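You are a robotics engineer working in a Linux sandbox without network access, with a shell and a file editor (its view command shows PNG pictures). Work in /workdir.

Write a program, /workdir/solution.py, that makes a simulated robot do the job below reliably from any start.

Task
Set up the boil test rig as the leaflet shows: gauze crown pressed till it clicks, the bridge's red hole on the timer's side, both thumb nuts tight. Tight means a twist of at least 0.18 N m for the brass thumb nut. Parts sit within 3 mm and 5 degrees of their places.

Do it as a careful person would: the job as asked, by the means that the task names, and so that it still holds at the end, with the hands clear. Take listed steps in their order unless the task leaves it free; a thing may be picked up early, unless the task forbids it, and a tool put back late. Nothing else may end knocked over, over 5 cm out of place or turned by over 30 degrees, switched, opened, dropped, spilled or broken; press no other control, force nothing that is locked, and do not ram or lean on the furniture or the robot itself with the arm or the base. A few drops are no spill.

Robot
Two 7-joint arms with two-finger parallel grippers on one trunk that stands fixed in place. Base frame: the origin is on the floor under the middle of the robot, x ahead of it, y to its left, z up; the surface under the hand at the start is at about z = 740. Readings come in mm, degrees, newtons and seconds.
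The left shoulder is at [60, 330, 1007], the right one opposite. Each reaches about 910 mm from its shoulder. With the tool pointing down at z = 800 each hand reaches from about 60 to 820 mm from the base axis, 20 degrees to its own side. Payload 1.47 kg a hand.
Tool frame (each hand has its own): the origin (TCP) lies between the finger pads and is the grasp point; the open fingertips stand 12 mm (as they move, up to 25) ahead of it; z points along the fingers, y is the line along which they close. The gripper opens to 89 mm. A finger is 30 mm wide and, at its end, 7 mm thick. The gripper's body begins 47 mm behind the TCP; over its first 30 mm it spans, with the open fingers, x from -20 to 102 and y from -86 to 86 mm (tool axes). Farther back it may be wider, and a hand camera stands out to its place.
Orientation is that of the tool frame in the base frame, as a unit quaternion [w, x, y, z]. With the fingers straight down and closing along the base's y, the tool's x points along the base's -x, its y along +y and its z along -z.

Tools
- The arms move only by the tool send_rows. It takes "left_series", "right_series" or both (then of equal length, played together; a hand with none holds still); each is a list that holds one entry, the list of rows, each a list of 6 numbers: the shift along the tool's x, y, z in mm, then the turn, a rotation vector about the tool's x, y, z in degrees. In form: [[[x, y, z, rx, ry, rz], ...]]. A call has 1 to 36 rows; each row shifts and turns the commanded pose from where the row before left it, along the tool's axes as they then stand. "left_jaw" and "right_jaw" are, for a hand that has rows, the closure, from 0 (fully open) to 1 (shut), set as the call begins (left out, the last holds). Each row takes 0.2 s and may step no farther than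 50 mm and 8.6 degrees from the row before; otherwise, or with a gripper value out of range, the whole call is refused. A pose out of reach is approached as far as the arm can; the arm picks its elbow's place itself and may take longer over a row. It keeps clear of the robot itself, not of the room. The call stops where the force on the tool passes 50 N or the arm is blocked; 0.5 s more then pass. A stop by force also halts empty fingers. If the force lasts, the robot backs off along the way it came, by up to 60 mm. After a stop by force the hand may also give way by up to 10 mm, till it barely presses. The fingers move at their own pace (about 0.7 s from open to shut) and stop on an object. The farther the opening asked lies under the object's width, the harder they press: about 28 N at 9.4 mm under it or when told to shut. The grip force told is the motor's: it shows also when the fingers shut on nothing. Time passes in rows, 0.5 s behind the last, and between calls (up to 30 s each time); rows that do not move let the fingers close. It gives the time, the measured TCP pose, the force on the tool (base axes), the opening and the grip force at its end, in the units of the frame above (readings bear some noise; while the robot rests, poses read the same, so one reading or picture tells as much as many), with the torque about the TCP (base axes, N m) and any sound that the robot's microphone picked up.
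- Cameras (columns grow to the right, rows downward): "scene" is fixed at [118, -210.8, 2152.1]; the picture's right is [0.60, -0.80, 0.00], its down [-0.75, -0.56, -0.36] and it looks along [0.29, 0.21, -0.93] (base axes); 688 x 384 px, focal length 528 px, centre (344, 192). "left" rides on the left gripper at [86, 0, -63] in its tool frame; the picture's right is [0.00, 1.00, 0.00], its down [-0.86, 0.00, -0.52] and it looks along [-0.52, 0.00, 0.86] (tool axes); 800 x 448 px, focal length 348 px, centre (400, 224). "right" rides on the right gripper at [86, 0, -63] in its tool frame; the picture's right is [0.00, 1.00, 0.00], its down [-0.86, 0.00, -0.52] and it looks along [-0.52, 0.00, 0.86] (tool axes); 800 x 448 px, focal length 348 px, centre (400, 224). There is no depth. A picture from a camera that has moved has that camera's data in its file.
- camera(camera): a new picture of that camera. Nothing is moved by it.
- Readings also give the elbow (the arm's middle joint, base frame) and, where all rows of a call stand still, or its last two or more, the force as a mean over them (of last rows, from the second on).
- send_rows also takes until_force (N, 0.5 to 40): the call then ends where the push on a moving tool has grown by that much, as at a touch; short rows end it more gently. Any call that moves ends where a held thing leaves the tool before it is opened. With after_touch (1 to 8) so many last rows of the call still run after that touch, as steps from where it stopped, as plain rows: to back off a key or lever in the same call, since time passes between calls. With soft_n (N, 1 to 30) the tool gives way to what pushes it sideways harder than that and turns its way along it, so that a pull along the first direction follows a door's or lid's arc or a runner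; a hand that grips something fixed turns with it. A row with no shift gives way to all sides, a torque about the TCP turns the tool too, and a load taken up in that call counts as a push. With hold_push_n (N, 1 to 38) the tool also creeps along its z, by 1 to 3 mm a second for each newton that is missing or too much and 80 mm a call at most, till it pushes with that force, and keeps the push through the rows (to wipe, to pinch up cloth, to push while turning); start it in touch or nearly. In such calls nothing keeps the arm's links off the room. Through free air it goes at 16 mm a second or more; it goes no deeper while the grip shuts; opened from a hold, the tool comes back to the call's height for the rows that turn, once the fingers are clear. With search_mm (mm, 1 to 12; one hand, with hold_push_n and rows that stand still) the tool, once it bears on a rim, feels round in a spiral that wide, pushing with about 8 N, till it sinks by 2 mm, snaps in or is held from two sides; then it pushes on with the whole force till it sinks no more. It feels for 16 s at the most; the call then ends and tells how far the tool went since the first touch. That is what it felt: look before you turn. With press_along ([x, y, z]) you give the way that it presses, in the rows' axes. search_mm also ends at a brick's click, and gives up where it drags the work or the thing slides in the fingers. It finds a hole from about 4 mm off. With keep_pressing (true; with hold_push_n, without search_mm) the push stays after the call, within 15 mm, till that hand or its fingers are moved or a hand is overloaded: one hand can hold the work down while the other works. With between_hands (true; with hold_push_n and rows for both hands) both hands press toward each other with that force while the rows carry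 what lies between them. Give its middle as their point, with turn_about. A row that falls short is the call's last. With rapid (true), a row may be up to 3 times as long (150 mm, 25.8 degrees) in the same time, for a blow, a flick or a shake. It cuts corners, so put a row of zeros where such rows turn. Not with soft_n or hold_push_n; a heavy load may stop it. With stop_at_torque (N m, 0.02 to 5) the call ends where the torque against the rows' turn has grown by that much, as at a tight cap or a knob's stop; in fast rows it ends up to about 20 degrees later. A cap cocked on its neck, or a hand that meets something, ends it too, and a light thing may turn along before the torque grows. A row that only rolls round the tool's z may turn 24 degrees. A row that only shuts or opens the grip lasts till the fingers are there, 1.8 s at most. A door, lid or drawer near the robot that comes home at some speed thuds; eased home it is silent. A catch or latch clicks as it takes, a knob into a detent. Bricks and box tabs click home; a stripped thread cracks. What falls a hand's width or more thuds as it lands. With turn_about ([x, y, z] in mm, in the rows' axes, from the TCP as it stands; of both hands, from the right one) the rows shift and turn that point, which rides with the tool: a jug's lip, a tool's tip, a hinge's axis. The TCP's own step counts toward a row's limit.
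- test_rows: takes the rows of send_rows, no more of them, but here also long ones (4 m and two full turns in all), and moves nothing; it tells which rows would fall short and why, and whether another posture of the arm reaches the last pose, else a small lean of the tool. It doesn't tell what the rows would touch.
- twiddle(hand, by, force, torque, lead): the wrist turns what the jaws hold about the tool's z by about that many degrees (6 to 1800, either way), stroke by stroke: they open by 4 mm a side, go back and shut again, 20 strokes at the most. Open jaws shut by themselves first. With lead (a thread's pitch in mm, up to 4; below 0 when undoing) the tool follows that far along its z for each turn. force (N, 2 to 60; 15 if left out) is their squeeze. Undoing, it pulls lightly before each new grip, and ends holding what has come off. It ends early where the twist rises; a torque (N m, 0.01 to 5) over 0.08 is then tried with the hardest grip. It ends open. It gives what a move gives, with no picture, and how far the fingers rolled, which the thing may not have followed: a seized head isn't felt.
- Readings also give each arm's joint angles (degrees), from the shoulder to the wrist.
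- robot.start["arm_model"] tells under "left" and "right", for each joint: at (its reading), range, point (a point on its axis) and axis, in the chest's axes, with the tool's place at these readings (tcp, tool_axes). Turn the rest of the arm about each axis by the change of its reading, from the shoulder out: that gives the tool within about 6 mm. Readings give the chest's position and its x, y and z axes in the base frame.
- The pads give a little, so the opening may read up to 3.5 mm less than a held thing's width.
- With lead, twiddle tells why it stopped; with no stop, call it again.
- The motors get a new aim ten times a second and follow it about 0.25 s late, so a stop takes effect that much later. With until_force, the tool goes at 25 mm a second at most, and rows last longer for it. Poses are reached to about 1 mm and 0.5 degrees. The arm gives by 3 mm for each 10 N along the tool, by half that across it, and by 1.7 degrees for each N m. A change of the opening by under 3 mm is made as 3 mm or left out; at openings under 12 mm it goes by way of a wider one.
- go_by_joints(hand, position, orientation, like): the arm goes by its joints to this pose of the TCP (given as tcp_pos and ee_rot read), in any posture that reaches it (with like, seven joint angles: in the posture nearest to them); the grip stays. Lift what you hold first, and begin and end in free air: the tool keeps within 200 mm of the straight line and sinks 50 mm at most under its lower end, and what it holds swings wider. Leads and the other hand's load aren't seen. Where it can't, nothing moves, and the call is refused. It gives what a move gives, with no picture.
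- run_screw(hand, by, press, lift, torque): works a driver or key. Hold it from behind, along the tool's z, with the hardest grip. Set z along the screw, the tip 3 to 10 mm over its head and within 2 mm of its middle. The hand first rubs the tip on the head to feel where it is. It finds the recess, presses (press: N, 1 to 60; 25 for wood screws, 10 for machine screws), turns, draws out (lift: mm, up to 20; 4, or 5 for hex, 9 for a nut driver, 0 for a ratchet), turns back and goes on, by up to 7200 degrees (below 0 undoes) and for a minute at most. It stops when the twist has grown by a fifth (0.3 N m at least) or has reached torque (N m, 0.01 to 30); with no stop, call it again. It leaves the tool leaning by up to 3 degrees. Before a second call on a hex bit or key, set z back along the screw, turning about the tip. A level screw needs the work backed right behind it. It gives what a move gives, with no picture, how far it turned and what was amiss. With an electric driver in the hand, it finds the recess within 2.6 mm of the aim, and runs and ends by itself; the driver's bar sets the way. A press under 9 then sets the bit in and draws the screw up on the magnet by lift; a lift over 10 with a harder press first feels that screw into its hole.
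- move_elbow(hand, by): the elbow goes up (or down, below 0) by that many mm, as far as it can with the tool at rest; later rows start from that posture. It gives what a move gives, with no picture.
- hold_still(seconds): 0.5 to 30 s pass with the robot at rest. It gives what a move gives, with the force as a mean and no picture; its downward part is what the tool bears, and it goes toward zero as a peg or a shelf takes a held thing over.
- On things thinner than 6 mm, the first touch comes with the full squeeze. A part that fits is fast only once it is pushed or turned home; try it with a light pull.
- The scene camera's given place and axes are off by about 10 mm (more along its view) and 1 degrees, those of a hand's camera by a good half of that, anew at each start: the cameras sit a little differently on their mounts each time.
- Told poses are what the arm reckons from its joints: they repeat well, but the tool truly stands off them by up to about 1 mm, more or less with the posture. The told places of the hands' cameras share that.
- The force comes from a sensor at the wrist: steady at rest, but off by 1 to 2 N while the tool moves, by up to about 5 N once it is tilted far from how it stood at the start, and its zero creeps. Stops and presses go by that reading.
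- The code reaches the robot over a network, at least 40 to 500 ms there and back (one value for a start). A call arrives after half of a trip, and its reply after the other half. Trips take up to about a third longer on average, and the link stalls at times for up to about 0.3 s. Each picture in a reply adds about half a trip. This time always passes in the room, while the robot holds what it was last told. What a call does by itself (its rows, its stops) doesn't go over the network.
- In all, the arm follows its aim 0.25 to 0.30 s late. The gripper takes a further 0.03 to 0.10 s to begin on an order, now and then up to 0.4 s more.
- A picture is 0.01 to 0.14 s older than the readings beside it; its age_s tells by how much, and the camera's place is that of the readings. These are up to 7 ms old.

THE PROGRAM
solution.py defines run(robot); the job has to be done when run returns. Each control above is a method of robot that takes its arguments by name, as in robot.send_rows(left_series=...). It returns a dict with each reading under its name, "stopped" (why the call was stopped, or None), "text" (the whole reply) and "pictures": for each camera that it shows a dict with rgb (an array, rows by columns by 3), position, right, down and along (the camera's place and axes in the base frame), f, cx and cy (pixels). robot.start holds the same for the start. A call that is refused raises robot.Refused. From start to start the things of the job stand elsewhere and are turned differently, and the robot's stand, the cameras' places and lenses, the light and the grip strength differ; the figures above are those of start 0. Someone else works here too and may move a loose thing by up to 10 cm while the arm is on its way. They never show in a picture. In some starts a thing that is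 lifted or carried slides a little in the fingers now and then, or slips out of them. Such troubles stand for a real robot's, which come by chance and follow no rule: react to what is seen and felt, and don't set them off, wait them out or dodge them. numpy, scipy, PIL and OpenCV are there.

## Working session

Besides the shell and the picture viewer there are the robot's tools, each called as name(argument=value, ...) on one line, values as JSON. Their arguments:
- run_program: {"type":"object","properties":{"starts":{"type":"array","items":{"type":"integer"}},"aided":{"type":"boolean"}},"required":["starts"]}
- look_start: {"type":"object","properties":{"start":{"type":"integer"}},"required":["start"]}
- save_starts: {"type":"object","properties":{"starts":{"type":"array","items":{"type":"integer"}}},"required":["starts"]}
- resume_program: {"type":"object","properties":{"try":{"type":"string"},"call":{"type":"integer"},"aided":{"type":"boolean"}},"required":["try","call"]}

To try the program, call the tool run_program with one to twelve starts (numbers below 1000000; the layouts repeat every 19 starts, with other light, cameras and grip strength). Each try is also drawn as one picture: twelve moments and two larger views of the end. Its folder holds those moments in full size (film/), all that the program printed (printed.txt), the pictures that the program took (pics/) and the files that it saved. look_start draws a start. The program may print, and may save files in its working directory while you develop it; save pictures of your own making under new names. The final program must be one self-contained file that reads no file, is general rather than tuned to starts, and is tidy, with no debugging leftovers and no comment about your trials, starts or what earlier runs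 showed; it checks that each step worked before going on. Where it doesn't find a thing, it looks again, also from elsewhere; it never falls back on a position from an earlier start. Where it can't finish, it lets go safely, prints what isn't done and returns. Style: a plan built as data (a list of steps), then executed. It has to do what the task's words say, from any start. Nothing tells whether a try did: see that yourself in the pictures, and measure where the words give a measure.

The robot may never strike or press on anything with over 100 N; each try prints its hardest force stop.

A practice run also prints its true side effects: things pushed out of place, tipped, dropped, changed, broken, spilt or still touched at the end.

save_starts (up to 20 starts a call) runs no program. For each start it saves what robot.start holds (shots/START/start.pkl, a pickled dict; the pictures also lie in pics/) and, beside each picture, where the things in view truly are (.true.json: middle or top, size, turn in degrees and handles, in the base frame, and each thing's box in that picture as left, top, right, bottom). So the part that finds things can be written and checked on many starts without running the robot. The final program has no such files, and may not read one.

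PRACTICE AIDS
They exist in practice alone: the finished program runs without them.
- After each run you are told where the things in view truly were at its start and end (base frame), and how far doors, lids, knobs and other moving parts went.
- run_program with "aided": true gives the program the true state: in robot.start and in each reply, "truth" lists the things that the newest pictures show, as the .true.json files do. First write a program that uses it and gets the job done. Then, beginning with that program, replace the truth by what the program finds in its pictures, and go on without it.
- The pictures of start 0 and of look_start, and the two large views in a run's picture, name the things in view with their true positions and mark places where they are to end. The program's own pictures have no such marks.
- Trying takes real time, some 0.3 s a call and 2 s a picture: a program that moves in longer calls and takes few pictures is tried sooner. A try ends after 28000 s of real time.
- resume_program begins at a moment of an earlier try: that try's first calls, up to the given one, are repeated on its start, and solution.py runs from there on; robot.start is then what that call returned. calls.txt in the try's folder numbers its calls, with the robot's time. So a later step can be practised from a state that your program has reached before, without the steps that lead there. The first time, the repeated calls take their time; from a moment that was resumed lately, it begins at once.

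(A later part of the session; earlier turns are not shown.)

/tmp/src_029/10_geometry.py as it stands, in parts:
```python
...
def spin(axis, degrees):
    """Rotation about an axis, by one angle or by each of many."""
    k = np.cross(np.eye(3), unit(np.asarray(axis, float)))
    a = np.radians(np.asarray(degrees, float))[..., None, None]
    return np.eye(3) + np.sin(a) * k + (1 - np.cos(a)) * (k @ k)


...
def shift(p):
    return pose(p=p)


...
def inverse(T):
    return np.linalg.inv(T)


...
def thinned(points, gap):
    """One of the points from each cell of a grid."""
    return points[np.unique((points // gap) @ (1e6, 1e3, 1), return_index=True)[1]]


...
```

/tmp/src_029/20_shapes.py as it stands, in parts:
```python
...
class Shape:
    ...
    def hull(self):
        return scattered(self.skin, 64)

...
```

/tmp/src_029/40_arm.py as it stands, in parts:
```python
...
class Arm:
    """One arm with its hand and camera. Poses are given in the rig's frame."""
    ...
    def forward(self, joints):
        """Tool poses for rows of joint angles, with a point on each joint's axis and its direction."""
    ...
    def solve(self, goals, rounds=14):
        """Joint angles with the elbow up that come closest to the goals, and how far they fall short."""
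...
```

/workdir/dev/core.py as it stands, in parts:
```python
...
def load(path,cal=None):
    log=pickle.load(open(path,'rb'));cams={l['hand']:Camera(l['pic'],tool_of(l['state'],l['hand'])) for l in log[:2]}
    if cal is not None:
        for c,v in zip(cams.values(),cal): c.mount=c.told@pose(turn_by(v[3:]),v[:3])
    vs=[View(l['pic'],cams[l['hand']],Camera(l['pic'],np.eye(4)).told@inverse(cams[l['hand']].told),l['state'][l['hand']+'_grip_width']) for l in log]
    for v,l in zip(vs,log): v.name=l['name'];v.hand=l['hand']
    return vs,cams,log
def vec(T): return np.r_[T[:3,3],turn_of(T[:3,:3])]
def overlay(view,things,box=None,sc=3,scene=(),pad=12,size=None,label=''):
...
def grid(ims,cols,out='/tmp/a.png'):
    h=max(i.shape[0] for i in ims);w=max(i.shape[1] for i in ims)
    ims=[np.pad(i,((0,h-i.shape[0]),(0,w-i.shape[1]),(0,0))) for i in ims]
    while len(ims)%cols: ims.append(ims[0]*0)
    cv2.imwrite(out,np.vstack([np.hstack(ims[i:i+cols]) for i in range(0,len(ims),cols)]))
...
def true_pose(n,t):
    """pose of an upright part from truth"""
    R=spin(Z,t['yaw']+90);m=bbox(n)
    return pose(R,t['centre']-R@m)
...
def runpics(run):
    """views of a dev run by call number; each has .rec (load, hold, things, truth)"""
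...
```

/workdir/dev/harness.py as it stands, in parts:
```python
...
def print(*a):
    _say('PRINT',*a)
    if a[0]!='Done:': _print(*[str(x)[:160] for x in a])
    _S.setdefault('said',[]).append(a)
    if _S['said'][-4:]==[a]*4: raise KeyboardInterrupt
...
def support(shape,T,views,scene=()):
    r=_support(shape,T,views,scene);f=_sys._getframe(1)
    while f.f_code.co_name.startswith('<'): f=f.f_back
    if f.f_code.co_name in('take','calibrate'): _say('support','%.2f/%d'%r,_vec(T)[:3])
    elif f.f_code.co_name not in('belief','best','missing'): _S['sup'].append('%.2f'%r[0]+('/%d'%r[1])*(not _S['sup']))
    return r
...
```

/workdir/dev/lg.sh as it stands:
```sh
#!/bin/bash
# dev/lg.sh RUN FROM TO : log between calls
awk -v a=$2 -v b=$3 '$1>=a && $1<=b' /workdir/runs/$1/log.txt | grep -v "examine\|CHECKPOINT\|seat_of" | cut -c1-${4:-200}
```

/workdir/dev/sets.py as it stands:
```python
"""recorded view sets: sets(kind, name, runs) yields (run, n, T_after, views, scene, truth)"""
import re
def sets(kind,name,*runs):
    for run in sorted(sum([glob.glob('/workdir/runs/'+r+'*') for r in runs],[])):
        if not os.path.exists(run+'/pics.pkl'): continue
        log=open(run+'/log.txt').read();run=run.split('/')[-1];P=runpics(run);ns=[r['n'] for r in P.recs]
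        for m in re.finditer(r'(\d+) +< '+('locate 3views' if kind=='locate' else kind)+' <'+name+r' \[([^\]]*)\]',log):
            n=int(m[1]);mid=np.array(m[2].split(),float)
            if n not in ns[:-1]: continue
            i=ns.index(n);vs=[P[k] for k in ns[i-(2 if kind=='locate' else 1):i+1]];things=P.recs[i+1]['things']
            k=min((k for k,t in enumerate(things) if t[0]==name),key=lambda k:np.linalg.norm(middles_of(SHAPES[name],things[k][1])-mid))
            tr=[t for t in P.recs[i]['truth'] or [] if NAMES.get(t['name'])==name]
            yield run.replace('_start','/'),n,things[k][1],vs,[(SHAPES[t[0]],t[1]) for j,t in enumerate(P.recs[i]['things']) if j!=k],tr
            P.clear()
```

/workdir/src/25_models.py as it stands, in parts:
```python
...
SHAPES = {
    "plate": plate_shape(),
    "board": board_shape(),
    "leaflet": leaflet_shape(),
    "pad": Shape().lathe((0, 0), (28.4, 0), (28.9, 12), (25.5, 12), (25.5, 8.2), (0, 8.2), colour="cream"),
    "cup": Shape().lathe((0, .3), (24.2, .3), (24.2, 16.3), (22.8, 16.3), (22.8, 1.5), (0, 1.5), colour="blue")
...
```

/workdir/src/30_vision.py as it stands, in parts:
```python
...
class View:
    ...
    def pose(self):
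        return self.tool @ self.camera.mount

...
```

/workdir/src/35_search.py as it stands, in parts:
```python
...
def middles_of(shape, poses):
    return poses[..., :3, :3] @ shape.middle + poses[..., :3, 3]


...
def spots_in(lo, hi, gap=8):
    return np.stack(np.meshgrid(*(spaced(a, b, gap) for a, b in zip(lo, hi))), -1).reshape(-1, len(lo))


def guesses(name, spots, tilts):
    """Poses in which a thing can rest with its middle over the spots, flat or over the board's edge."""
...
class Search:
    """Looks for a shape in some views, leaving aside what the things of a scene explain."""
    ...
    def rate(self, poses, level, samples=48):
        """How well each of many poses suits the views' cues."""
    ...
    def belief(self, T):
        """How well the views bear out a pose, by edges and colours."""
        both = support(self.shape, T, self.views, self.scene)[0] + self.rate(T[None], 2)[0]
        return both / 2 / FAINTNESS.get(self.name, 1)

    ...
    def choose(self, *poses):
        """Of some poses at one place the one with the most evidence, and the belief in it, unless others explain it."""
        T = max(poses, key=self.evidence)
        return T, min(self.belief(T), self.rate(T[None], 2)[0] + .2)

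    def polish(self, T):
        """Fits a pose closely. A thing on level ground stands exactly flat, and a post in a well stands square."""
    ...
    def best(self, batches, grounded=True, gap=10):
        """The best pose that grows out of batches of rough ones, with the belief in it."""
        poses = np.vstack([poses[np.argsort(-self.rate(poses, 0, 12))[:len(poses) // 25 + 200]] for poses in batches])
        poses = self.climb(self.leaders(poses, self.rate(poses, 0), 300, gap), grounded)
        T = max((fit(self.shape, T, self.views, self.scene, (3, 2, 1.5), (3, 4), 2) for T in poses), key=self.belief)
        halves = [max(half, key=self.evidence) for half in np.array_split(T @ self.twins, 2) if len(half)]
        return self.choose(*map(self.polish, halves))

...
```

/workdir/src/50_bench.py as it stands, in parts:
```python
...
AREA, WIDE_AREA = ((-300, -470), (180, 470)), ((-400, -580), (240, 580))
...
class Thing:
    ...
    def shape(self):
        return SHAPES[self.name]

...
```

```bash
cd /workdir; export OMP_NUM_THREADS=1; grep -n -A14 "def pot_shape" src/25_models.py; cat > /tmp/q.py <<'E'
exec(open('/workdir/dev/core.py').read());exec(open('/workdir/dev/sets.py').read())
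ims=[];S=SHAPES['pot']
for kind in('locate','check'):
  for run,n,T,vs,sc,tr in sets(kind,'pot','028','029','030'):
    if not tr or T[2,2]<.99: continue
    y=np.degrees(np.arctan2(T[1,0],T[0,0]));e=(y-tr[0]['yaw']-90+180)%360-180
    prof=[support(S,T@pose(spin(Z,a-e)),vs,sc)[0] for a in range(-6,7)]
    print(run,n,'%.1f(%+d)'%(e,np.argmax(prof)-6),end=' | ')
    if abs(e)>2.4 and len(ims)<10: ims+=[overlay(v,[(S,T)],scene=sc,size=300,pad=5,label='%s %d'%(run,n)) for v in vs[:3]]
  print()
grid(ims[:10],5)
E
python3 /tmp/q.py
```

```text
51:def pot_shape():
52-    s = Shape().lathe((0, 0), (33.5, 0), (31.4, 51, 0), (31.6, 58.4), (28.8, 58.4), (28.8, 51, 0), (31, 3, 0))
53-    s.lathe((31, 3, 0), (0, 3), colour="steel")
54-    s.front = X
55-    return s.line((32, 0, 47.6), (46.5, 0, 43.2), (47.8, 0, 29.4), (33, 0, 18.1), thick=3.9)
56-
57-
58-def screen_shape():
59-    s = Shape(gap=3, span=86.1).lathe((59.6, 0), (59.6, 84, 0)).ring(59.6, 84, thick=1.2)
60-    for out in spin(Z, [-s.span, s.span]) @ X:
61-        s.line(59.6 * out, 59.6 * out + 84 * Z, thick=1.0)
62-    for R in spin(Z, spaced(-s.span, s.span, 14.3)):
63-        hole = R @ spin(X, np.arange(0, 360, 45))
64-        s.edge(R @ (59.6, 0, 16) + hole @ (3.2 * Y), hole @ Z, thick=-1)
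65-    return s
028/38 253 -0.2(+0) | 028/40 201 -0.2(+0) | 028/41 239 -0.3(+0) | 028/43 213 0.1(+0) | 028/44 220 -0.1(+0) | 028/53 225 -0.3(+0) | 028/54 210 0.5(+0) | 029/42 205 0.5(+1) | 029/67 234 0.4(+0) | 030/44 224 -0.1(+0) | 030/45 257 -0.3(+0) | 030/48 221 0.3(+0) | 030/49 263 -0.3(+0) | 030/51 242 0.1(+0) | 030/52 233 -3.8(+0) | 030/52 255 -0.2(+0) | 030/52 265 -0.2(+0) | 030/52 299 -0.1(+0) | 030/52 305 0.2(+0) | 030/55 253 0.6(+1) | 030/56 359 -0.5(-1) | 030/63 220 -0.3(+0) | 
028/38 269 -0.0(+2) | 028/40 217 -0.2(+0) | 028/41 261 -0.4(-1) | 028/43 230 0.0(+0) | 028/44 236 -0.5(-1) | 028/53 242 -0.5(+0) | 028/54 226 -0.1(+0) | 029/42 221 0.1(+0) | 029/67 250 -0.1(+0) | 030/44 240 -0.2(+0) | 030/45 273 -0.2(+0) | 030/46 261 -1.7(+0) | 030/47 309 -0.4(+0) | 030/48 240 -0.3(+0) | 030/49 281 2.7(+0) | 030/51 259 3.4(-1) | 030/52 249 0.4(+0) | 030/52 259 0.6(+0) | 030/52 269 -0.0(+0) | 030/52 318 0.0(+1) | 030/55 269 -0.1(+1) | 030/56 375 -0.1(+0) | 030/63 236 -0.5(-1) | 
```

View /tmp/a.png

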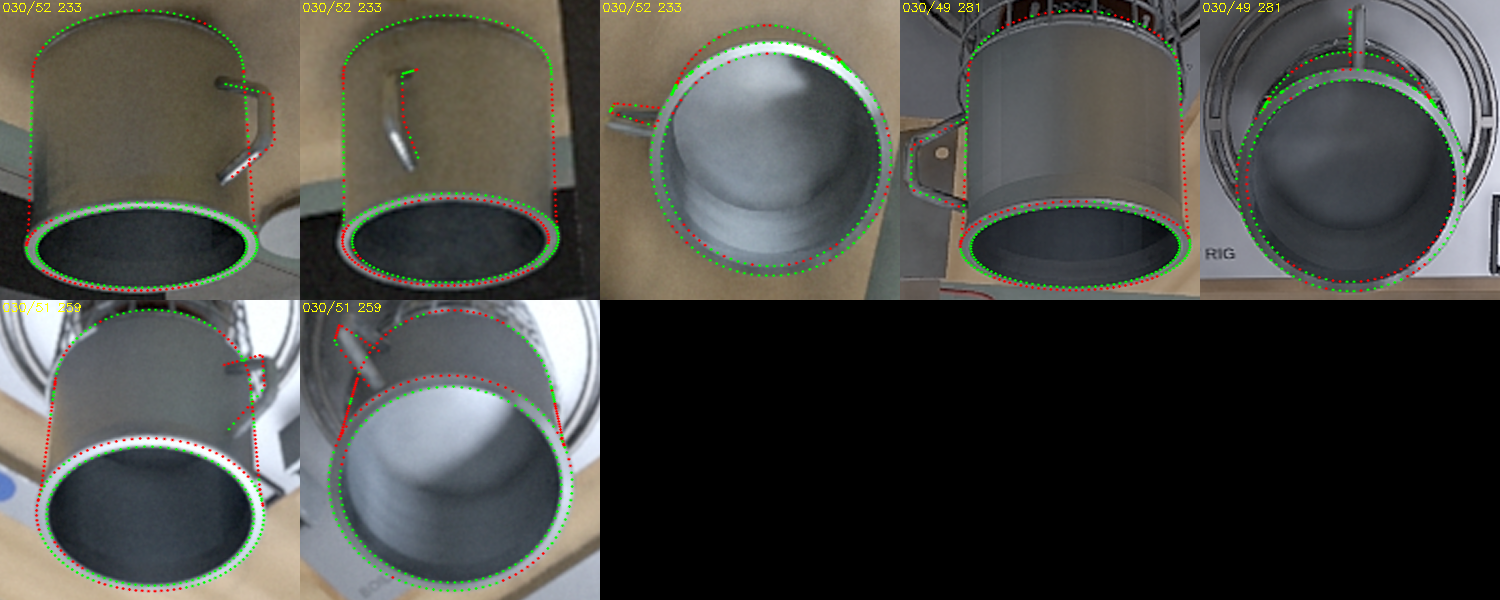

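```bash
cd /workdir; for r in 49 51; do awk '/do .pot on the/,/Done: pot/' runs/030_start$r/log.txt | grep "inspect\|Move\|lower" | cut -c1-170; python3 - <<E
import pickle
recs=pickle.load(open('/workdir/runs/030_start$r/pics.pkl','rb'))
print([(r['n'],t['yaw']) for r in recs for t in r['truth'] or [] if 'tapered' in t['name'] and 240<r['n']<285])
E
done; awk '/do .far winds/,/Done: far/' runs/030_start45/log.txt | grep -v "examine\|seat_of\|go_by\|inspect" | cut -c1-260 | head -50
```

```text
 263 > take Move(right pot c0.9 w63 p14 lean14/14 seat) [1048s/3350s]
 268 < inspect [-2.7 0.8 58.4 21.5 164.9 -3. ] err[0.4 -0. 0.6] t0/0 0.60/263 0.61 0.61 0.21 0.14 0.22 0.57
 270 < inspect [-2.4 0.7 58.2 21.4 164.8 -3.1] err[1. -0.3 0.1] t0/0 0.64/263 0.70 0.70 0.24 0.16 0.18 0.70
 270 > insert Move(right pot c0.9 w63 p14 lean14/14 seat) 'pot on the sta' [1082s/3390s]
 272 < inspect [-4.3 1.3 59.6 21.5 164.9 -3.1] err[0.4 -0.4 0.5] t0/2 0.24/258 0.56 0.57 0.31 0.28 0.30 0.56
 273 < lower 0.63 
[(242, 100.0), (245, 100.0), (247, 100.0), (250, 100.0), (253, 100.0), (257, 100.0), (260, 100.0), (263, 100.0), (265, 100.0), (268, 99.0), (270, 99.0), (272, -93.0), (279, -93.0), (281, -93.0), (283, -93.0)]
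 242 > take Move(left pot c0.6 w63 p0 lean0/0 seat) [933s/3147s]
 248 < inspect [-0.4 0.1 58.1 173.5 47. 0.6] err[-0.9 0.8 0.8] t1/0 0.47/288 0.52 0.53 0.25 0.14 0.18 0.14
 250 < inspect [-0.4 0.1 58.1 173.5 47. 0.6] err[-0.9 1.3 0.4] t1/0 0.47/288 0.49 0.48 0.26 0.15 0.18 0.14
 250 > insert Move(left pot c0.6 w63 p0 lean0/0 seat) 'pot on the sta' [974s/3193s]
 252 < inspect [-0.2 0.2 64.1 173.7 46.6 0.2] err[-0.3 0.4 0.3] t0/0 0.13/284 0.16 0.18 0.29 0.54 0.34 0.19
 253 < lower 0.17 
[(242, 134.0), (245, 134.0), (248, 134.0), (250, 134.0), (252, -93.0), (257, -93.0), (259, -93.0), (264, -93.0), (267, -93.0), (269, -93.0), (272, -93.0), (275, -93.0), (277, -93.0), (279, -93.0), (284, -93.0)]
 299 > do 'far windscreen' [1213s/3754s]
 319 . r right_jaw=0.0 p [-52.3 -56.8 178. ] F [1.3 -1.2 -1.3] w 88.8 0.1
 344 . r right_jaw=0.0 p [158.2 -199.2 146. ] F [0.6 -1.6 -1.6] w 88.8 0.1
 359 < locate 3views <screen [35.8 107.4 25.8] t87>err[-3.1 0.1 -0.3] t87/88
 359 > take Move(left screen c29.2 w3 p-135 lean62/57 STAGE) [1482s/5019s]
 361 support 0.41/173 [32.5 149.1 -14.4]
 362 . l until_force=5 p [1. 159.5 36.4] F [-0.2 -0.3 -0.3] w 15.6 0.1
 363 . l left_jaw=1.0 p [0.4 159.2 36.4] F [-2.1 0.2 1.2] w 3.6 21.3
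 365 . l until_force=12 p [0.8 159.6 66.5] F [-0.5 -0.3 -0.9] w 3.6 21.5
 366 > lay left [-76.3 321.2 34. 98.8 -72.9 4.3] 3.00 [1526s/5062s]
 368 . l until_force=3.0 p [-76.9 321.4 33.8] F [-0.6 -0.3 -0.4] w 3.6 21.9 stopped in row 14 TOUCH
 368 < lower 5.80 
 369 . l left_jaw=0.82 p [-76.8 321.5 34. ] F [-0.3 -0.1 -0.2] w 15.9 0.0
 377 < locate 3views <screen [-37.5 270. 24.5] t90>err[-0. -0.2 -0.6] t90/90
 377 > take Move(right screen c15.7 w3 p45 lean57/45 STAGE) [1555s/5137s]
 378 foot r [-49.5 191.9 55.6] lean 57 back 14
 380 support 0.46/189 [-40.6 312.7 -14. ]
 381 . r until_force=5 p [-58.8 218.7 52.5] F [0.6 -3. -1.4] w 15.6 0.1 the right forearm leant on something, up to 36 N hardest press of base, trunk or arm so far: 36 N
 382 . r right_jaw=0.82 p [-58.8 218.7 52.5] F [0.4 -2.8 -1.3] w 15.6 0.0 the right forearm leant on something, up to 36 N hardest press of base, trunk or arm so far: 36 N
 383 . r p [-60.7 191.8 36.8] F [0.7 -2.5 -1.2] w 15.6 0.0 the right forearm leant on something, up to 39 N hardest press of base, trunk or arm so far: 37 N
 383 PRINT far windscreen in the groove: the fingers did not get round the screen
 384 . r p [-316.4 -488.5 288.4] F [1.5 -1.6 -1.5] w 15.6 0.0 hardest press of base, trunk or arm so far: 37 N
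 385 . l left_jaw=0.0 p [-49.4 250. 160.5] F [0.1 -0.4 -0.7] w 88.8 0.2 hardest press of base, trunk or arm so far: 37 N
 387 . l left_jaw=0.0 p [23.1 270.6 148.4] F [0.1 -0.4 -0.5] w 88.8 0.2 hardest press of base, trunk or arm so far: 37 N
 389 . l left_jaw=0.0 p [-21.1 360.8 127.8] F [-0.2 -0.5 -0.7] w 88.8 0.1 hardest press of base, trunk or arm so far: 37 N
 390 < locate 3views <screen [-42.2 281.6 24.8] t90>err[0.4 -0.5 -0.2] t90/90
 390 > take Move(left screen c15.1 w3 p45 lean57/45 STAGE) [1624s/5239s]
 391 . l p [-21.7 360.3 135.4] F [-0.1 -0.4 -0.6] w 88.8 0.1 hardest press of base, trunk or arm so far: 37 N
 392 . l left_jaw=0.82 p [-68.5 207.3 57.4] F [-0.4 -0.4 -0.1] w 15.6 0.0 hardest press of base, trunk or arm so far: 37 N
 393 . l until_force=8 p [-68.4 207.8 55. ] F [0. -0.2 -0.6] w 15.6 0.0 hardest press of base, trunk or arm so far: 37 N
 393 SWING FAILED goal [-62.9 205.3 55.9 -100. -71.3 -5.5] at [-68.4 207.8 55. -99.9 -71. -4.9] J [42.4 72.5 -28.3 41.9 -5.1 117.6 91.2] want [32.1 72.2 0. 37. -26.8 121.8 99.8] time: 1656.1 | left_tcp_pos: [546.0, 157.5, 817.2] | left_ee_rot: [-0.48, 0.714, 0
 393 PRINT far windscreen in the groove: the left hand did not get where it was sent
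 394 . l p [-68.4 208.1 95.5] F [0. -0.2 -0.6] w 15.6 0.0 hardest press of base, trunk or arm so far: 37 N
 395 . l left_jaw=0.0 p [-48.9 269. 162.1] F [0. -0.2 -0.6] w 88.8 0.1 hardest press of base, trunk or arm so far: 37 N
 397 . l left_jaw=0.0 p [-26. 371.6 241.2] F [-0.2 -0.3 -0.1] w 88.8 0.1 hardest press of base, trunk or arm so far: 37 N
 399 . l p [-26.2 372.1 126.9] F [0. -0.2 -0.6] w 88.8 0.2 hardest press of base, trunk or arm so far: 37 N
 401 . l left_jaw=0.0 p [-57.7 190.6 129.5] F [0.1 -0.2 -0.6] w 88.8 0.0 hardest press of base, trunk or arm so far: 37 N
 402 < locate 3views <screen [-42.1 281.8 24.5] t90>err[0.4 -0.3 -0.6] t90/90
 402 > take Move(left screen c14.8 w3 p45 lean57/45 STAGE) [1678s/5324s]
 403 . l left_jaw=0.82 p [-68.4 207.4 57. ] F [-0.1 -0.4 -0.4] w 15.6 0.1 hardest press of base, trunk or arm so far: 37 N
 404 . l until_force=8 p [-68.5 208.1 55.2] F [0. -0.4 -0.3] w 15.6 0.1 hardest press of base, trunk or arm so far: 37 N
 404 SWING FAILED goal [-62.7 205.6 55.8 -100.1 -71.4 -5.3] at [-68.5 208.1 55.2 -100.2 -71.6 -5.2] J [36.8 69.3 -12.5 43.4 -16.7 117.6 97.1] want [32. 72.2 0. 37. -26.7 121.7 99.8] time: 1710.2 | left_tcp_pos: [545.9, 157.8, 817.4] | left_ee_rot: [-0.475, 0.7
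 404 PRINT far windscreen in the groove: the left hand did not get where it was sent
 404 > review [1710s/5342s]
 405 . l p [-299. 589.1 290.6] F [0.2 -0.7 -0.4] w 15.6 0.1 hardest press of base, trunk or arm so far: 37 N
 406 . l p [-313.5 591.4 287.7] F [-0.1 -0.3 -0.5] w 15.6 0.0 hardest press of base, trunk or arm so far: 37 N
 407 . r right_jaw=0.0 p [-176.3 -326.2 244.5] F [0.8 -2.2 -1.7] w 88.8 0.2 hardest press of base, trunk or arm so far: 37 N
 409 . r right_jaw=0.0 p [-26.1 -273.4 240.1] F [1.3 -1.9 -1.4] w 88.8 0.1 hardest press of base, trunk or arm so far: 37 N
 411 . r right_jaw=0.0 p [-4.6 -249.2 243.3] F [1.3 -2. -1.7] w 88.8 0.1 hardest press of base, trunk or arm so far: 37 N
 413 . r right_jaw=0.0 p [-171. -200.4 243.4] F [1.4 -1.4 -1.5] w 88.8 0.0 hardest press of base, trunk or arm so far: 37 N
```

```bash
cd /workdir; export OMP_NUM_THREADS=1; python3 dev/moves.py 030_start45 030_start47 | head -24; awk '/do .far winds/,/Done: far/' runs/030_start45/log.txt | awk '$1>413' | grep "take\|lay\|insert\|PRINT\|check" | cut -c1-170 | head; grep -l "leant" runs/0*/log.txt; grep -h "leant" runs/0[12]*/log.txt | sed 's/.*\(the [a-z ]* leant\)/\1/' | head -5; python3 - <<'E'
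import cv2,glob,numpy as np
print(sorted(glob.glob('/workdir/runs/030_start45/film/*')))
print(open('/workdir/runs/030_start45/calls.txt').read().split('\n')[378:384])
E
```

```text
030_start45
   pad calls 99-101 [-168.  287.   -4.] -> [-176.  335.   -4.] yaw +0 tilt 0>0
   screen calls 212-214 [ 42. 107.  21.] -> [ 38. 108.  19.] yaw +19 tilt 76>87
   screen calls 380-386 [-38. 271.  18.] -> [-43. 283.  18.] yaw -7 tilt 90>90
   nut calls 600-624 [  0.  95. 164.] -> [  0.  95. 157.] yaw +151 tilt 0>0
030_start47
   nut calls 517-542 [ -1.  95. 164.] -> [ -1.  95. 157.] yaw +152 tilt 0>0
 435 > take Move(left screen c15.0 w3 p45 lean57/45 STAGE) [1816s/5585s]
 443 > lay left [12.4 249. 81.9 -105.8 96.9 43.8] 3.00 [1856s/5621s]
 456 > take Move(left screen c3.4 w3 p-8 lean8/8 seat) [1890s/5667s]
 463 > insert Move(left screen c3.4 w3 p-8 lean8/8 seat) 'far windscreen' [1913s/5689s]
 475 < check <screen [38.5 0.2 43.3] t0> off 0.3 0.1 err[-0.3 -0.2 -0.4] t0/0 0.47/265 0.33 0.48 0.44 0.48 0.60 0.57
 475 PRINT Done: far windscreen in the groove
runs/030_start45/log.txt
['/workdir/runs/030_start45/film/00_0s.png', '/workdir/runs/030_start45/film/01_66s.png', '/workdir/runs/030_start45/film/02_143s.png', '/workdir/runs/030_start45/film/03_262s.png', '/workdir/runs/030_start45/film/04_457s.png', '/workdir/runs/030_start45/film/05_724s.png', '/workdir/runs/030_start45/film/06_1039s.png', '/workdir/runs/030_start45/film/07_1361s.png', '/workdir/runs/030_start45/film/08_1709s.png', '/workdir/runs/030_start45/film/09_2126s.png', '/workdir/runs/030_start45/film/10_2629s.png', '/workdir/runs/030_start45/film/11_3166s.png']
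['379 1594.4 s send_rows', '380 1594.7 s camera', '381 1597.6 s send_rows', '382 1598.7 s send_rows', '383 1600.1 s send_rows', '384 1609.0 s send_rows']
```

```bash
cd /workdir; export OMP_NUM_THREADS=1; dev/lg.sh 030_start45 195 222 170 | grep -v inspect; cat > /tmp/q.py <<'E'
exec(open('/workdir/dev/core.py').read())
P=runpics('030_start45');print([(r['n'],[(np.array(t['centre'])-r['rig'][:3,3]).round().tolist()+[t['tilt']] for t in r['truth'] if 'screen' in t['name'] and t['centre'][1]>-50]) for r in P.recs if r['n'] in(5,8,70,72,74,99,101,110,112,120,130,140,150,160,170,180,190,200,212,214)])
print([(r['n'],[(np.array(t['centre'])-r['rig'][:3,3]).round().tolist()+[t['tilt']] for t in r['truth'] if 'screen' in t['name'] and t['centre'][1]>-50]) for r in P.recs if 36<r['n']<215][::4])
a=cv2.imread('/workdir/runs/030_start45/film/00_0s.png');b=cv2.imread('/workdir/runs/030_start45/film/08_1709s.png');c=cv2.imread('/workdir/runs/030_start45/film/04_457s.png')
print(a.shape);grid([a,c,b,cv2.resize(P[380].rgb[:,:,::-1],a.shape[1::-1])],2)
E
python3 /tmp/q.py | cut -c1-900
```

```text
 199 < check <wick [-0.2 -0.2 21.5] t1> off 0.9 0.6 err[-0.4 -0.6 -0.8] t1/0 0.43/160 0.43 0.43 0.43 0.43 0.52 0.57
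 199 PRINT Done: wick in the cup
 199 > do 'gauze crown cl' [815s/2583s]
 205 < locate 3views <crown [-56.4 178.3 1.7] t0>err[0.2 -0.1 -0.6] t0/0
 205 > take Move(left crown c1.0 w53 p0 lean0/0 seat) [838s/2708s]
 207 support 0.58/168 [-56.4 178.2 -10.4]
 208 . l until_force=5 p [-56.2 178. 16.4] F [-0.3 -0.1 0.3] w 66.0 0.0
 209 . l left_jaw=0.52 p [-56.3 178. 16.5] F [-0.4 -0.1 0.3] w 52.4 21.2
 211 . l until_force=12 p [-56.1 178.3 47. ] F [-0.5 -0.3 0.1] w 52.4 20.9
 212 > insert Move(left crown c1.0 w53 p0 lean0/0 seat) 'gauze crown cl' [867s/2742s]
 215 . l until_force=3.0 p [0.6 -0.5 47.4] F [-0.5 -0.1 1. ] w 52.4 20.4 stopped in row 12 TOUCH
 215 < lower 1.01 
 216 . l left_jaw=0.26 p [0.5 -0.4 47. ] F [-0.4 0. 0.3] w 65.6 0.0
 217 > press <crown [0.5 -0.7 32.6] t0> 'gauze crown cl' [884s/2792s]
 220 . r p [-0. 0.1 72. ] F [1.3 -0.9 -0.9] w 35.6 0.0
 221 . r until_force=3.0 p [1. -0.7 61.4] F [1. -0.9 0.1] w 35.6 0.0 stopped in row 8 TOUCH
 222 . r hold_push_n=14 p [2.5 0.4 59.4] F [-3.1 -3. 14. ] w 36.4 1.8 heard: snap
[(5, [[674.0, 174.0, 32.0, 0]]), (70, [[59.0, 224.0, 32.0, 0]]), (72, [[59.0, 224.0, 32.0, 0]]), (74, [[59.0, 224.0, 32.0, 0]]), (99, [[59.0, 224.0, 32.0, 0]]), (101, [[59.0, 224.0, 32.0, 0]]), (110, [[59.0, 224.0, 32.0, 0]]), (112, [[59.0, 224.0, 32.0, 0]]), (120, [[59.0, 224.0, 32.0, 0]]), (160, [[59.0, 224.0, 32.0, 0]]), (180, [[42.0, 107.0, 21.0, 76]]), (190, [[42.0, 107.0, 21.0, 76]]), (212, [[42.0, 107.0, 21.0, 76]]), (214, [[38.0, 108.0, 19.0, 87]])]
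[(37, [[59.0, 224.0, 32.0, 0]]), (46, [[64.0, 228.0, 32.0, 0]]), (56, [[59.0, 224.0, 35.0, 0]]), (70, [[59.0, 224.0, 32.0, 0]]), (95, [[59.0, 224.0, 32.0, 0]]), (104, [[59.0, 224.0, 32.0, 0]]), (112, [[59.0, 224.0, 32.0, 0]]), (120, [[59.0, 224.0, 32.0, 0]]), (129, [[59.0, 224.0, 32.0, 0]]), (143, [[59.0, 224.0, 32.0, 0]]), (154, [[59.0, 224.0, 32.0, 0]]), (162, [[59.0, 224.0, 32.0, 0]]), (174, [[42.0, 107.0, 21.0, 76]]), (182, [[42.0, 107.0, 21.0, 76]]), (192, [[42.0, 107.0, 21.0, 76]]), (203, [[42.0, 107.0, 21.0, 76]]), (212, [[42.0, 107.0, 21.0, 76]])]
(400, 640, 3)
```

View /tmp/a.png

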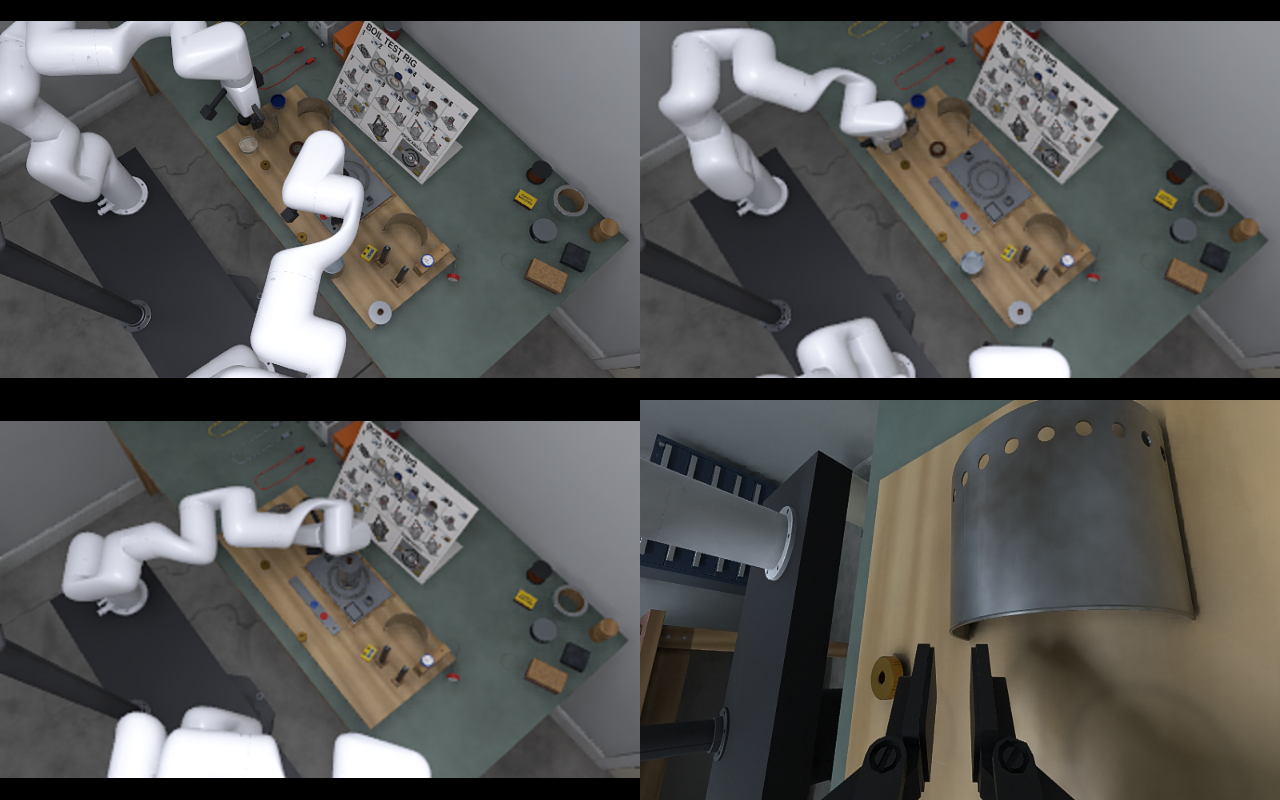

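```bash
cd /workdir; export OMP_NUM_THREADS=1; dev/lg.sh 030_start45 156 178 190 ; cat > /tmp/q.py <<'E'
exec(open('/workdir/dev/core.py').read())
P=runpics('030_start45');ns=[r['n'] for r in P.recs if 159<r['n']<178]
for r in P.recs:
    if r['n'] in ns: print(r['n'],vec(r['tool']).round(),[(np.array(t['centre'])-r['rig'][:3,3]).round().tolist()+[t['tilt']] for t in r['truth'] if 'screen' in t['name'] and t['centre'][1]>-50])
print([vec(T) for n,T,l in P[ns[0]].rec['things'] if n=='screen'])
grid([cv2.putText(cv2.resize(P[n].rgb[:,:,::-1],(480,270)),str(n),(5,20),0,.7,(0,255,255),2) for n in ns[:9]],3)
E
python3 /tmp/q.py | cut -c1-300
```

```text
 160 < locate 3views <cup [0.1 358.2 -3.7] t0>err[0.6 -0.3 -0.4] t0/0
 160 > take Move(left cup c1.2 w52 p-0 lean0/0 seat) [688s/2257s]
 162 support 0.56/250 [-0. 358.5 -10.3]
 163 . l until_force=5 p [0.4 358.7 18.2] F [-0.5 -0.3 0.3] w 65.6 0.0
 164 . l left_jaw=0.52 p [0.4 358.8 18.4] F [-0.3 -0.3 0.4] w 52.0 20.2
 165 < inspect [0.1 -0.3 28.7 -109.6 -142.8 0.1] err[0.9 0.2 -1.4] t0/0 0.45/250 0.46 0.49 0.29 0.18 0.27 0.49
 166 . l until_force=12 p [-0.1 358.2 48. ] F [-0.5 -0.3 -0.1] w 52.0 20.1
 167 < inspect [0.1 -0.3 28.7 -109.6 -142.8 0.1] err[0.4 -0.4 -1.8] t0/0 0.44/250 0.49 0.50 0.22 0.26 0.24 0.49
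 167 > insert Move(left cup c1.2 w52 p-0 lean0/0 seat) 'burner cup on ' [714s/2302s]
 169 < inspect [0.1 -0.3 28.7 -109.6 -142.8 0.1] err[-0.9 -0.7 0.3] t1/1 0.45/250 0.45 0.50 0.28 0.22 0.26 0.48
 170 . l until_force=3.0 p [-0.5 -0.6 36.5] F [-0.1 -0.1 0.9] w 52.0 20.2 stopped in row 9 TOUCH
 170 < lower -0.22 
 171 . l left_jaw=0.26 p [-0.5 -0.7 36.4] F [-0.3 -0.4 0.2] w 65.2 0.1
 176 < check <cup [-0.1 -0.7 14.6] t0> off 0.7 0.5 err[-0.3 -0.2 -0.1] t0/0 0.37/314 0.33 0.40 0.37 0.37 0.56 0.56
 176 PRINT Done: burner cup on the pad
 176 > do 'wick in the cu' [740s/2390s]
160 [  20.  358.  129. -180.    1.   -8.] [[59.0, 224.0, 32.0, 0]]
162 [  -0.  358.   58.  134. -120.   -0.] [[59.0, 224.0, 32.0, 0]]
165 [   0.  359.   18. -134.  120.    0.] [[59.0, 224.0, 32.0, 0]]
167 [  -0.  358.   48. -134.  120.    0.] [[59.0, 224.0, 32.0, 0]]
169 [  1.   1.  65. 178. -24.   1.] [[42.0, 107.0, 21.0, 76]]
174 [ -3.   1. 102. 176. -31.   8.] [[42.0, 107.0, 21.0, 76]]
176 [  8.  44.  90. 122. 102. -30.] [[42.0, 107.0, 21.0, 76]]
[array([  -2.3 , -245.6 ,  -10.  ,   -0.  ,    0.  ,   20.09]), array([  -2.4 , -245.47,  -10.  ,    0.  ,    0.  ,   34.09])]
```

View /tmp/a.png

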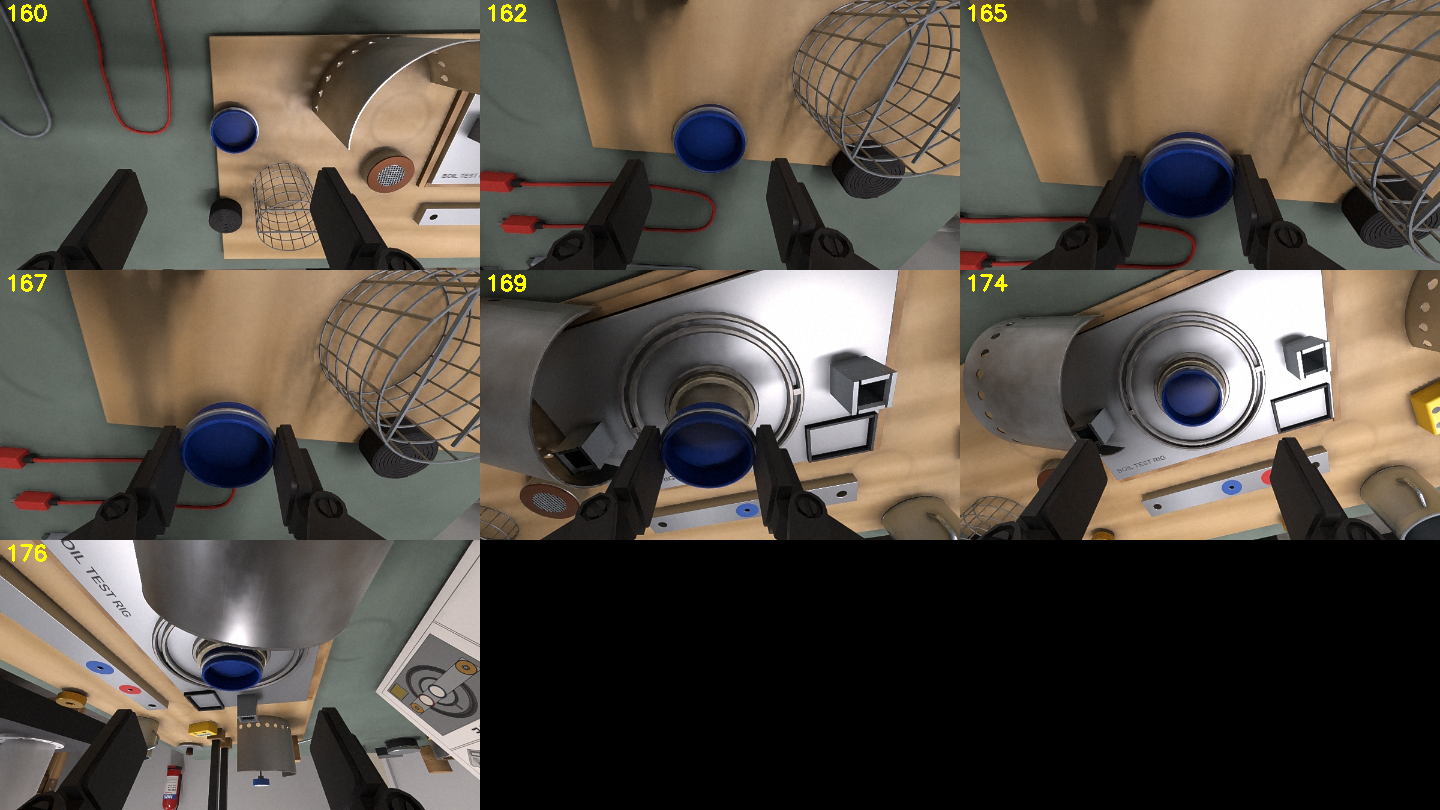

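```bash
cd /workdir; export OMP_NUM_THREADS=1; dev/lg.sh 030_start45 60 100 700 | grep -v "^ *[0-9]* *\. " | cut -c1-600 | head; awk '$1>60 && $1<100' runs/030_start45/log.txt | grep examine | cut -c1-120; cat > dev/svviews.py <<'E'
def survey_views(run):
    P=runpics(run);hands={h:[r['n'] for r in P.recs if not r['things'] and r['hand']==h] for h in('right','left')};out=[]
    for h in hands:
        last=[r for r in P.recs if r['n']==hands[h][-1]][0]
        for n in hands[h][-5:]:
            v=P[n];v.camera.mount=last['mount'];v.camera.wood=last['wood'];v.tool=inverse(last['rig'])@v.rec['rig']@v.tool;out.append(v)
    things=[r for r in P.recs if len(r['things'])>19][0]['things']
    return out,things,P
E
cat > /tmp/q.py <<'E'
exec(open('/workdir/dev/core.py').read());exec(open('/workdir/dev/svviews.py').read())
vs,things,P=survey_views('030_start45');sc=[(SHAPES[n],T) for n,T,l in things[:-1]]
S=Search('screen',vs,sc);print([vec(T) for n,T,l in things[-2:]],S.choose(things[-1][1])[1],S.belief(things[-1][1]),S.rate(things[-1][1][None],2))
T=true_pose('screen',dict(yaw=-76,centre=np.array([59,224,32.])));T=S.polish(T);print(vec(T),S.choose(T)[1],S.belief(T),S.rate(T[None],2),S.rate(T[None],0),S.rate(T[None],0,12))
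U,b=S.best(guesses('screen',spots_in(*AREA),(0,)));print(vec(U),b)
grid([overlay(v,[(SHAPES['screen'],T)],scene=sc,size=300,pad=12) for v in vs[5:]],5)
E
python3 /tmp/q.py | cut -c1-300
```

```text
  66 support 0.63/11167 [0. 0. 0.]
  66 < calibrate 5views [615.1 -50. 762.2 0. 0. 0.2] [6.5 7.6 0.3 0.2 0.2 0.3] 0.50/1411 0.54 0.57 0.61 0.61 0.45 0.67
  93 < survey True 0.73/615 0.73 0.60 0.54 0.60 0.60 0.58
  93 <bridge [-129.3 -0.4 -5. ] t0> <post [-85.1 -324.6 69.5] t0> <post [-85.3 -254.8 69.5] t0> <timer [-99.4 -214.7 -1.6] t0> <nut [-167.1 196. -1.7] t0> <nut [-219.7 -58.8 -1.7] t0> <cup [-0.3 358.6 -3.7] t0> <wick [-123.4 372.4 1. ] t0> <crown [-56.3 178.4 1.7] t0> <lid [-182.2 -360.8 -3.4] t0> <pad [-167.2 287. -3.8] t0> <blue [-9.1 -339.7 72.2] t0> <red [48.8 -408.1 -3.8] t90> <pot [-205.9 -179.8 15.6] t0> <stand [-84.5 300.4 24.1] t0> <screen [33.9 -232.4 33.3] t0> <screen [29.5 -223.9 33.3] t0>
  93 > do 'heat pad in th' [433s/1561s]
  99 < locate 3views <pad [-167.1 287.2 -3.8] t0>err[0.4 -0.4 -0.4] t0/0
  99 > take Move(left pad c2.3 w58 p4 lean4/4 seat) [471s/1696s]
  99 < examine ([-167.1 287.2 -10. -0. -0. 5.6] 0.50) 0.58/713 0.39 0.53 0.48 0.53 0.54 0.56
[array([  -2.3 , -245.6 ,  -10.  ,   -0.  ,    0.  ,   20.09]), array([  -2.4 , -245.47,  -10.  ,    0.  ,    0.  ,   34.09])] 0.40391363043341016 0.40391363043341016 [0.25]
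[ 28.72 216.28 -10.    -0.     0.    13.79] 0.4517860193188489 0.4517860193188489 [0.35] [0.41] [0.41]
[  -2.4  -245.47   -9.99    0.      0.     34.09] 0.4048225629958755
```

View /tmp/a.png

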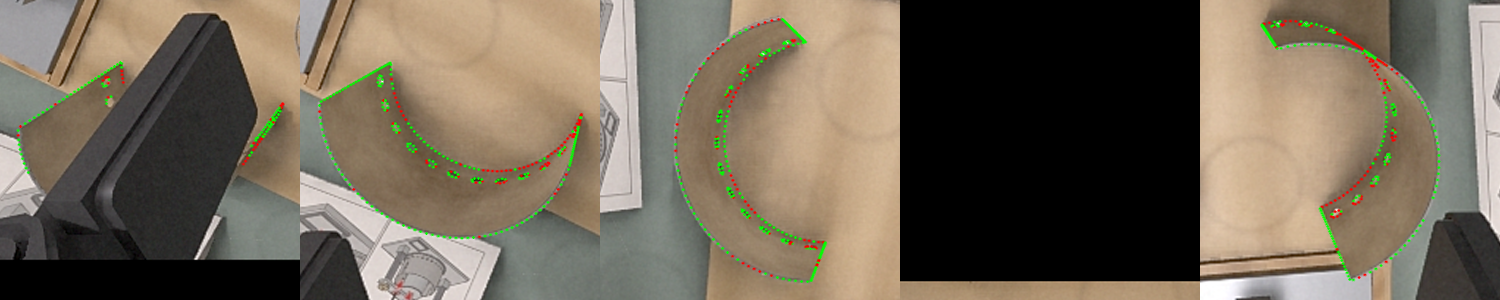

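```bash
cd /workdir; export OMP_NUM_THREADS=1; cat > /tmp/q.py <<'E'
exec(open('/workdir/dev/core.py').read());exec(open('/workdir/dev/svviews.py').read())
vs,things,P=survey_views('030_start45')
for k in(-2,-1):
    sc=[(SHAPES[n],T) for n,T,l in things[:k]]
    S=Search('screen',vs,sc);T=pose(spin(Z,13.8),(28.7,216.3,-10));sh=S.shape
    def near(poses): return np.linalg.norm((poses-T)[:,:3,:3]@sh.hull[:12].T+(poses-T)[:,:3,3:],axis=1).mean(1)
    old=Search.leaders
    def lead(s,poses,scores,count,gap):
        r=old(s,poses,scores,count,gap);d=near(poses);i=d.argmin();e=near(r)
        print(count,'in: d%.1f score %.2f top %.2f rank %d/%d'%(d[i],scores[i],scores.max(),(scores>scores[i]).sum(),len(scores)),'out: d%.1f #%d'%(e.min(),e.argmin()),'places',len(thinned(middles_of(sh,r),80)));return r
    Search.leaders=lead
    U,b=S.best(guesses('screen',spots_in(*AREA),(0,)));print(vec(U),b);Search.leaders=old
E
python3 /tmp/q.py | cut -c1-300
```

```text
300 in: d2.7 score 0.39 top 0.40 rank 1/28686 out: d2.7 #1 places 33
150 in: d2.9 score 0.41 top 0.41 rank 0/300 out: d2.9 #0 places 23
90 in: d2.9 score 0.41 top 0.41 rank 0/150 out: d2.9 #0 places 17
60 in: d2.2 score 0.42 top 0.42 rank 0/90 out: d2.2 #0 places 11
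60 in: d6.0 score 0.31 top 0.43 rank 6/60 out: d6.0 #6 places 11
40 in: d6.1 score 0.33 top 0.44 rank 6/60 out: d6.1 #6 places 8
40 in: d6.1 score 0.33 top 0.44 rank 6/40 out: d6.1 #6 places 8
20 in: d5.4 score 0.25 top 0.36 rank 7/40 out: d5.4 #7 places 6
12 in: d4.8 score 0.28 top 0.37 rank 4/20 out: d4.8 #4 places 4
6 in: d4.7 score 0.28 top 0.38 rank 6/12 out: d94.7 #0 places 2
[ 28.74 216.27 -10.    -0.     0.    13.81] 0.4515790365788428
300 in: d2.7 score 0.39 top 0.39 rank 0/28686 out: d2.7 #0 places 34
150 in: d2.3 score 0.41 top 0.41 rank 0/300 out: d2.3 #0 places 24
90 in: d2.3 score 0.41 top 0.41 rank 0/150 out: d2.3 #0 places 17
60 in: d2.3 score 0.41 top 0.41 rank 0/90 out: d2.3 #0 places 12
60 in: d7.8 score 0.30 top 0.42 rank 5/60 out: d7.8 #5 places 12
40 in: d6.7 score 0.32 top 0.42 rank 5/60 out: d6.7 #5 places 9
40 in: d12.3 score 0.28 top 0.42 rank 10/40 out: d12.3 #10 places 9
20 in: d12.4 score 0.23 top 0.34 rank 5/40 out: d12.4 #5 places 6
12 in: d12.4 score 0.23 top 0.36 rank 8/20 out: d94.6 #4 places 5
6 in: d94.6 score 0.25 top 0.37 rank 4/12 out: d94.8 #0 places 4
[  -2.4  -245.47   -9.99    0.      0.     34.09] 0.4048225629958755
```

```bash
cd /workdir; export OMP_NUM_THREADS=1; cat dev/plan.py | head -24; cat > /tmp/q.py <<'E'
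exec(open('/workdir/dev/core.py').read())
P=runpics('030_start45');r=P[380].rec
class R: start=pickle.load(open('/workdir/shots/0/start.pkl','rb'))
c=pickle.load(open('/workdir/runs/030_start45/ck7.pkl','rb'));a=Arm(R,'right');d=c['arms'][0];d.pop('mount');d.pop('wood');a.__dict__.update(d)
for T in (r['tool'],r['tool']@shift(13*Z)):
    j,s=a.solve(T[None],40);F,piv,ax=a.forward(j);print(j,s,T[:3,3],T[:3,2],T[:3,0]);print(piv[0].round())
print(ax[0])
print([(n,middles_of(SHAPES[n],T).round().tolist()) for n,T,l in r['things']])
E
python3 /tmp/q.py | cut -c1-900; ls runs/030_start45/pics | grep -c json; cat runs/030_start45/printed.txt | head -3
```

```text
exec(open('dev/core.py').read())
def job_of(s):
    class Rb: start=pickle.load(open(f'shots/{s}/start.pkl','rb'))
    j=Job(Rb);C=rig_of(pickle.load(open(f'survey/{s}.pkl','rb')))
    for a in j.arms: a.rig=C
    j.things=[Thing("plate", np.eye(4), False), Thing("board", np.eye(4), False)]+[Thing(n,T,n!='leaflet') for n,T,b in pickle.load(open(f'dev/det/det{s}.pkl','rb'))]
    return j
def pitch_of(T,tool):
    R=(inverse(T)@tool)[:3,:3];return np.degrees(np.arctan2(-R[2,0],-R[2,2]))
if __name__=='__main__':
  for s in eval(sys.argv[1]):
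    j=job_of(s);out=[];t=time.time()
    for step in PLAN:
        c=[x for x in j.things if x.name==step.part and x.loose]
        x=min(c,key=lambda x:len(c)>1 and j.link(x,*j.ends(x,step),True).cost);o=step.part[:3]+':'
        for _ in range(5 if len(sys.argv)<3 or step.part in sys.argv[2:] else 0):
            try: m=j.plan(x,step)
            except Trouble: o+='NONE%s'%[[int(np.isfinite(a[0]).sum()) for a in e] for e in j.ends(x,step)];break
            o+='%s%.0f/p%d'%(m.arm.hand[0],m.cost,round(pitch_of(x.pose,m.take)))
            if m.seats: break
            x.pose=m.leave@inverse(m.take)@x.pose;o+='w%d(l%d/%d t%d)>'%(m.width,angle(m.take[:3,2],-Z),angle(m.leave[:3,2],-Z),angle(x.pose[:3,2],Z))
        if len(o)>4: out.append(o)
        x.pose=step.pose;x.loose=False
    print(s,'%ds'%(time.time()-t),*out,flush=True)
[[ 26.38  68.25   0.    48.58  55.91  84.03 -68.45]] [0.] [-48.43 191.37  55.27] [-0.51  0.67 -0.54] [0.4  0.74 0.54]
[[-555. -279.  245.]
 [-555. -279.  245.]
 [-311. -158.  354.]
 [-293. -150.  305.]
 [  12.    2.  220.]
 [  12.    2.  220.]
 [  28.   91.  137.]]
[[ 27.38  68.25   0.    49.71  56.43  82.67 -68.89]] [0.] [-55.03 200.05  48.2 ] [-0.51  0.67 -0.54] [0.4  0.74 0.54]
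[[-555. -279.  245.]
 [-555. -279.  245.]
 [-313. -154.  354.]
 [-296. -145.  305.]
 [   5.   11.  213.]
 [   5.   11.  213.]
 [  21.  100.  130.]]
[[ 0.    0.    1.  ]
 [-0.46  0.89  0.  ]
 [ 0.83  0.43  0.37]
 [-0.46  0.89 -0.  ]
 [ 0.78  0.41 -0.47]
 [ 0.09  0.67  0.74]
 [-0.51  0.67 -0.54]]
[('plate', [-2.0, -3.0, -0.0]), ('board', [-36.0, -112.0, -5.0]), ('leaflet', [229.0, 71.0, 112.0]), ('bridge', [-129.0, -0.0, -5.0]), ('post', [-85.0, -325.0, 69.0]), ('post', [-85.0, -255.0, 69.0]), ('timer', [-99.0, -215.0, -2.0]), ('nut', [-167.0, 196.0, -2.0]), ('nut', [-220.0, -59.0, -2.0]), ('cup', [-0.0, -1.0, 15.0]), ('wick', [-0.0, -0.0, 22.0]), ('crown', [0.0, -1.0, 32.0]), ('lid', [1.0, 1.0, 115.0]), ('pad', [0.0, -0.0, 5.0]), ('blue', [-9.0, -340.0, 72.0]), ('red', [49.0, -408.0, -4.0]), ('pot', [1.0, 1.0, 82.0]), ('stand', [0.0, 0.0, 36.0]), ('screen', [-37.0, 270.0, 25.0]), ('screen', [30.0, -224.0, 33.0])]
261
heat pad in the inner ring: the pad does not show where it was
far windscreen in the groove: the fingers did not get round the screen
far windscreen in the groove: the left hand did not get where it was sent
```

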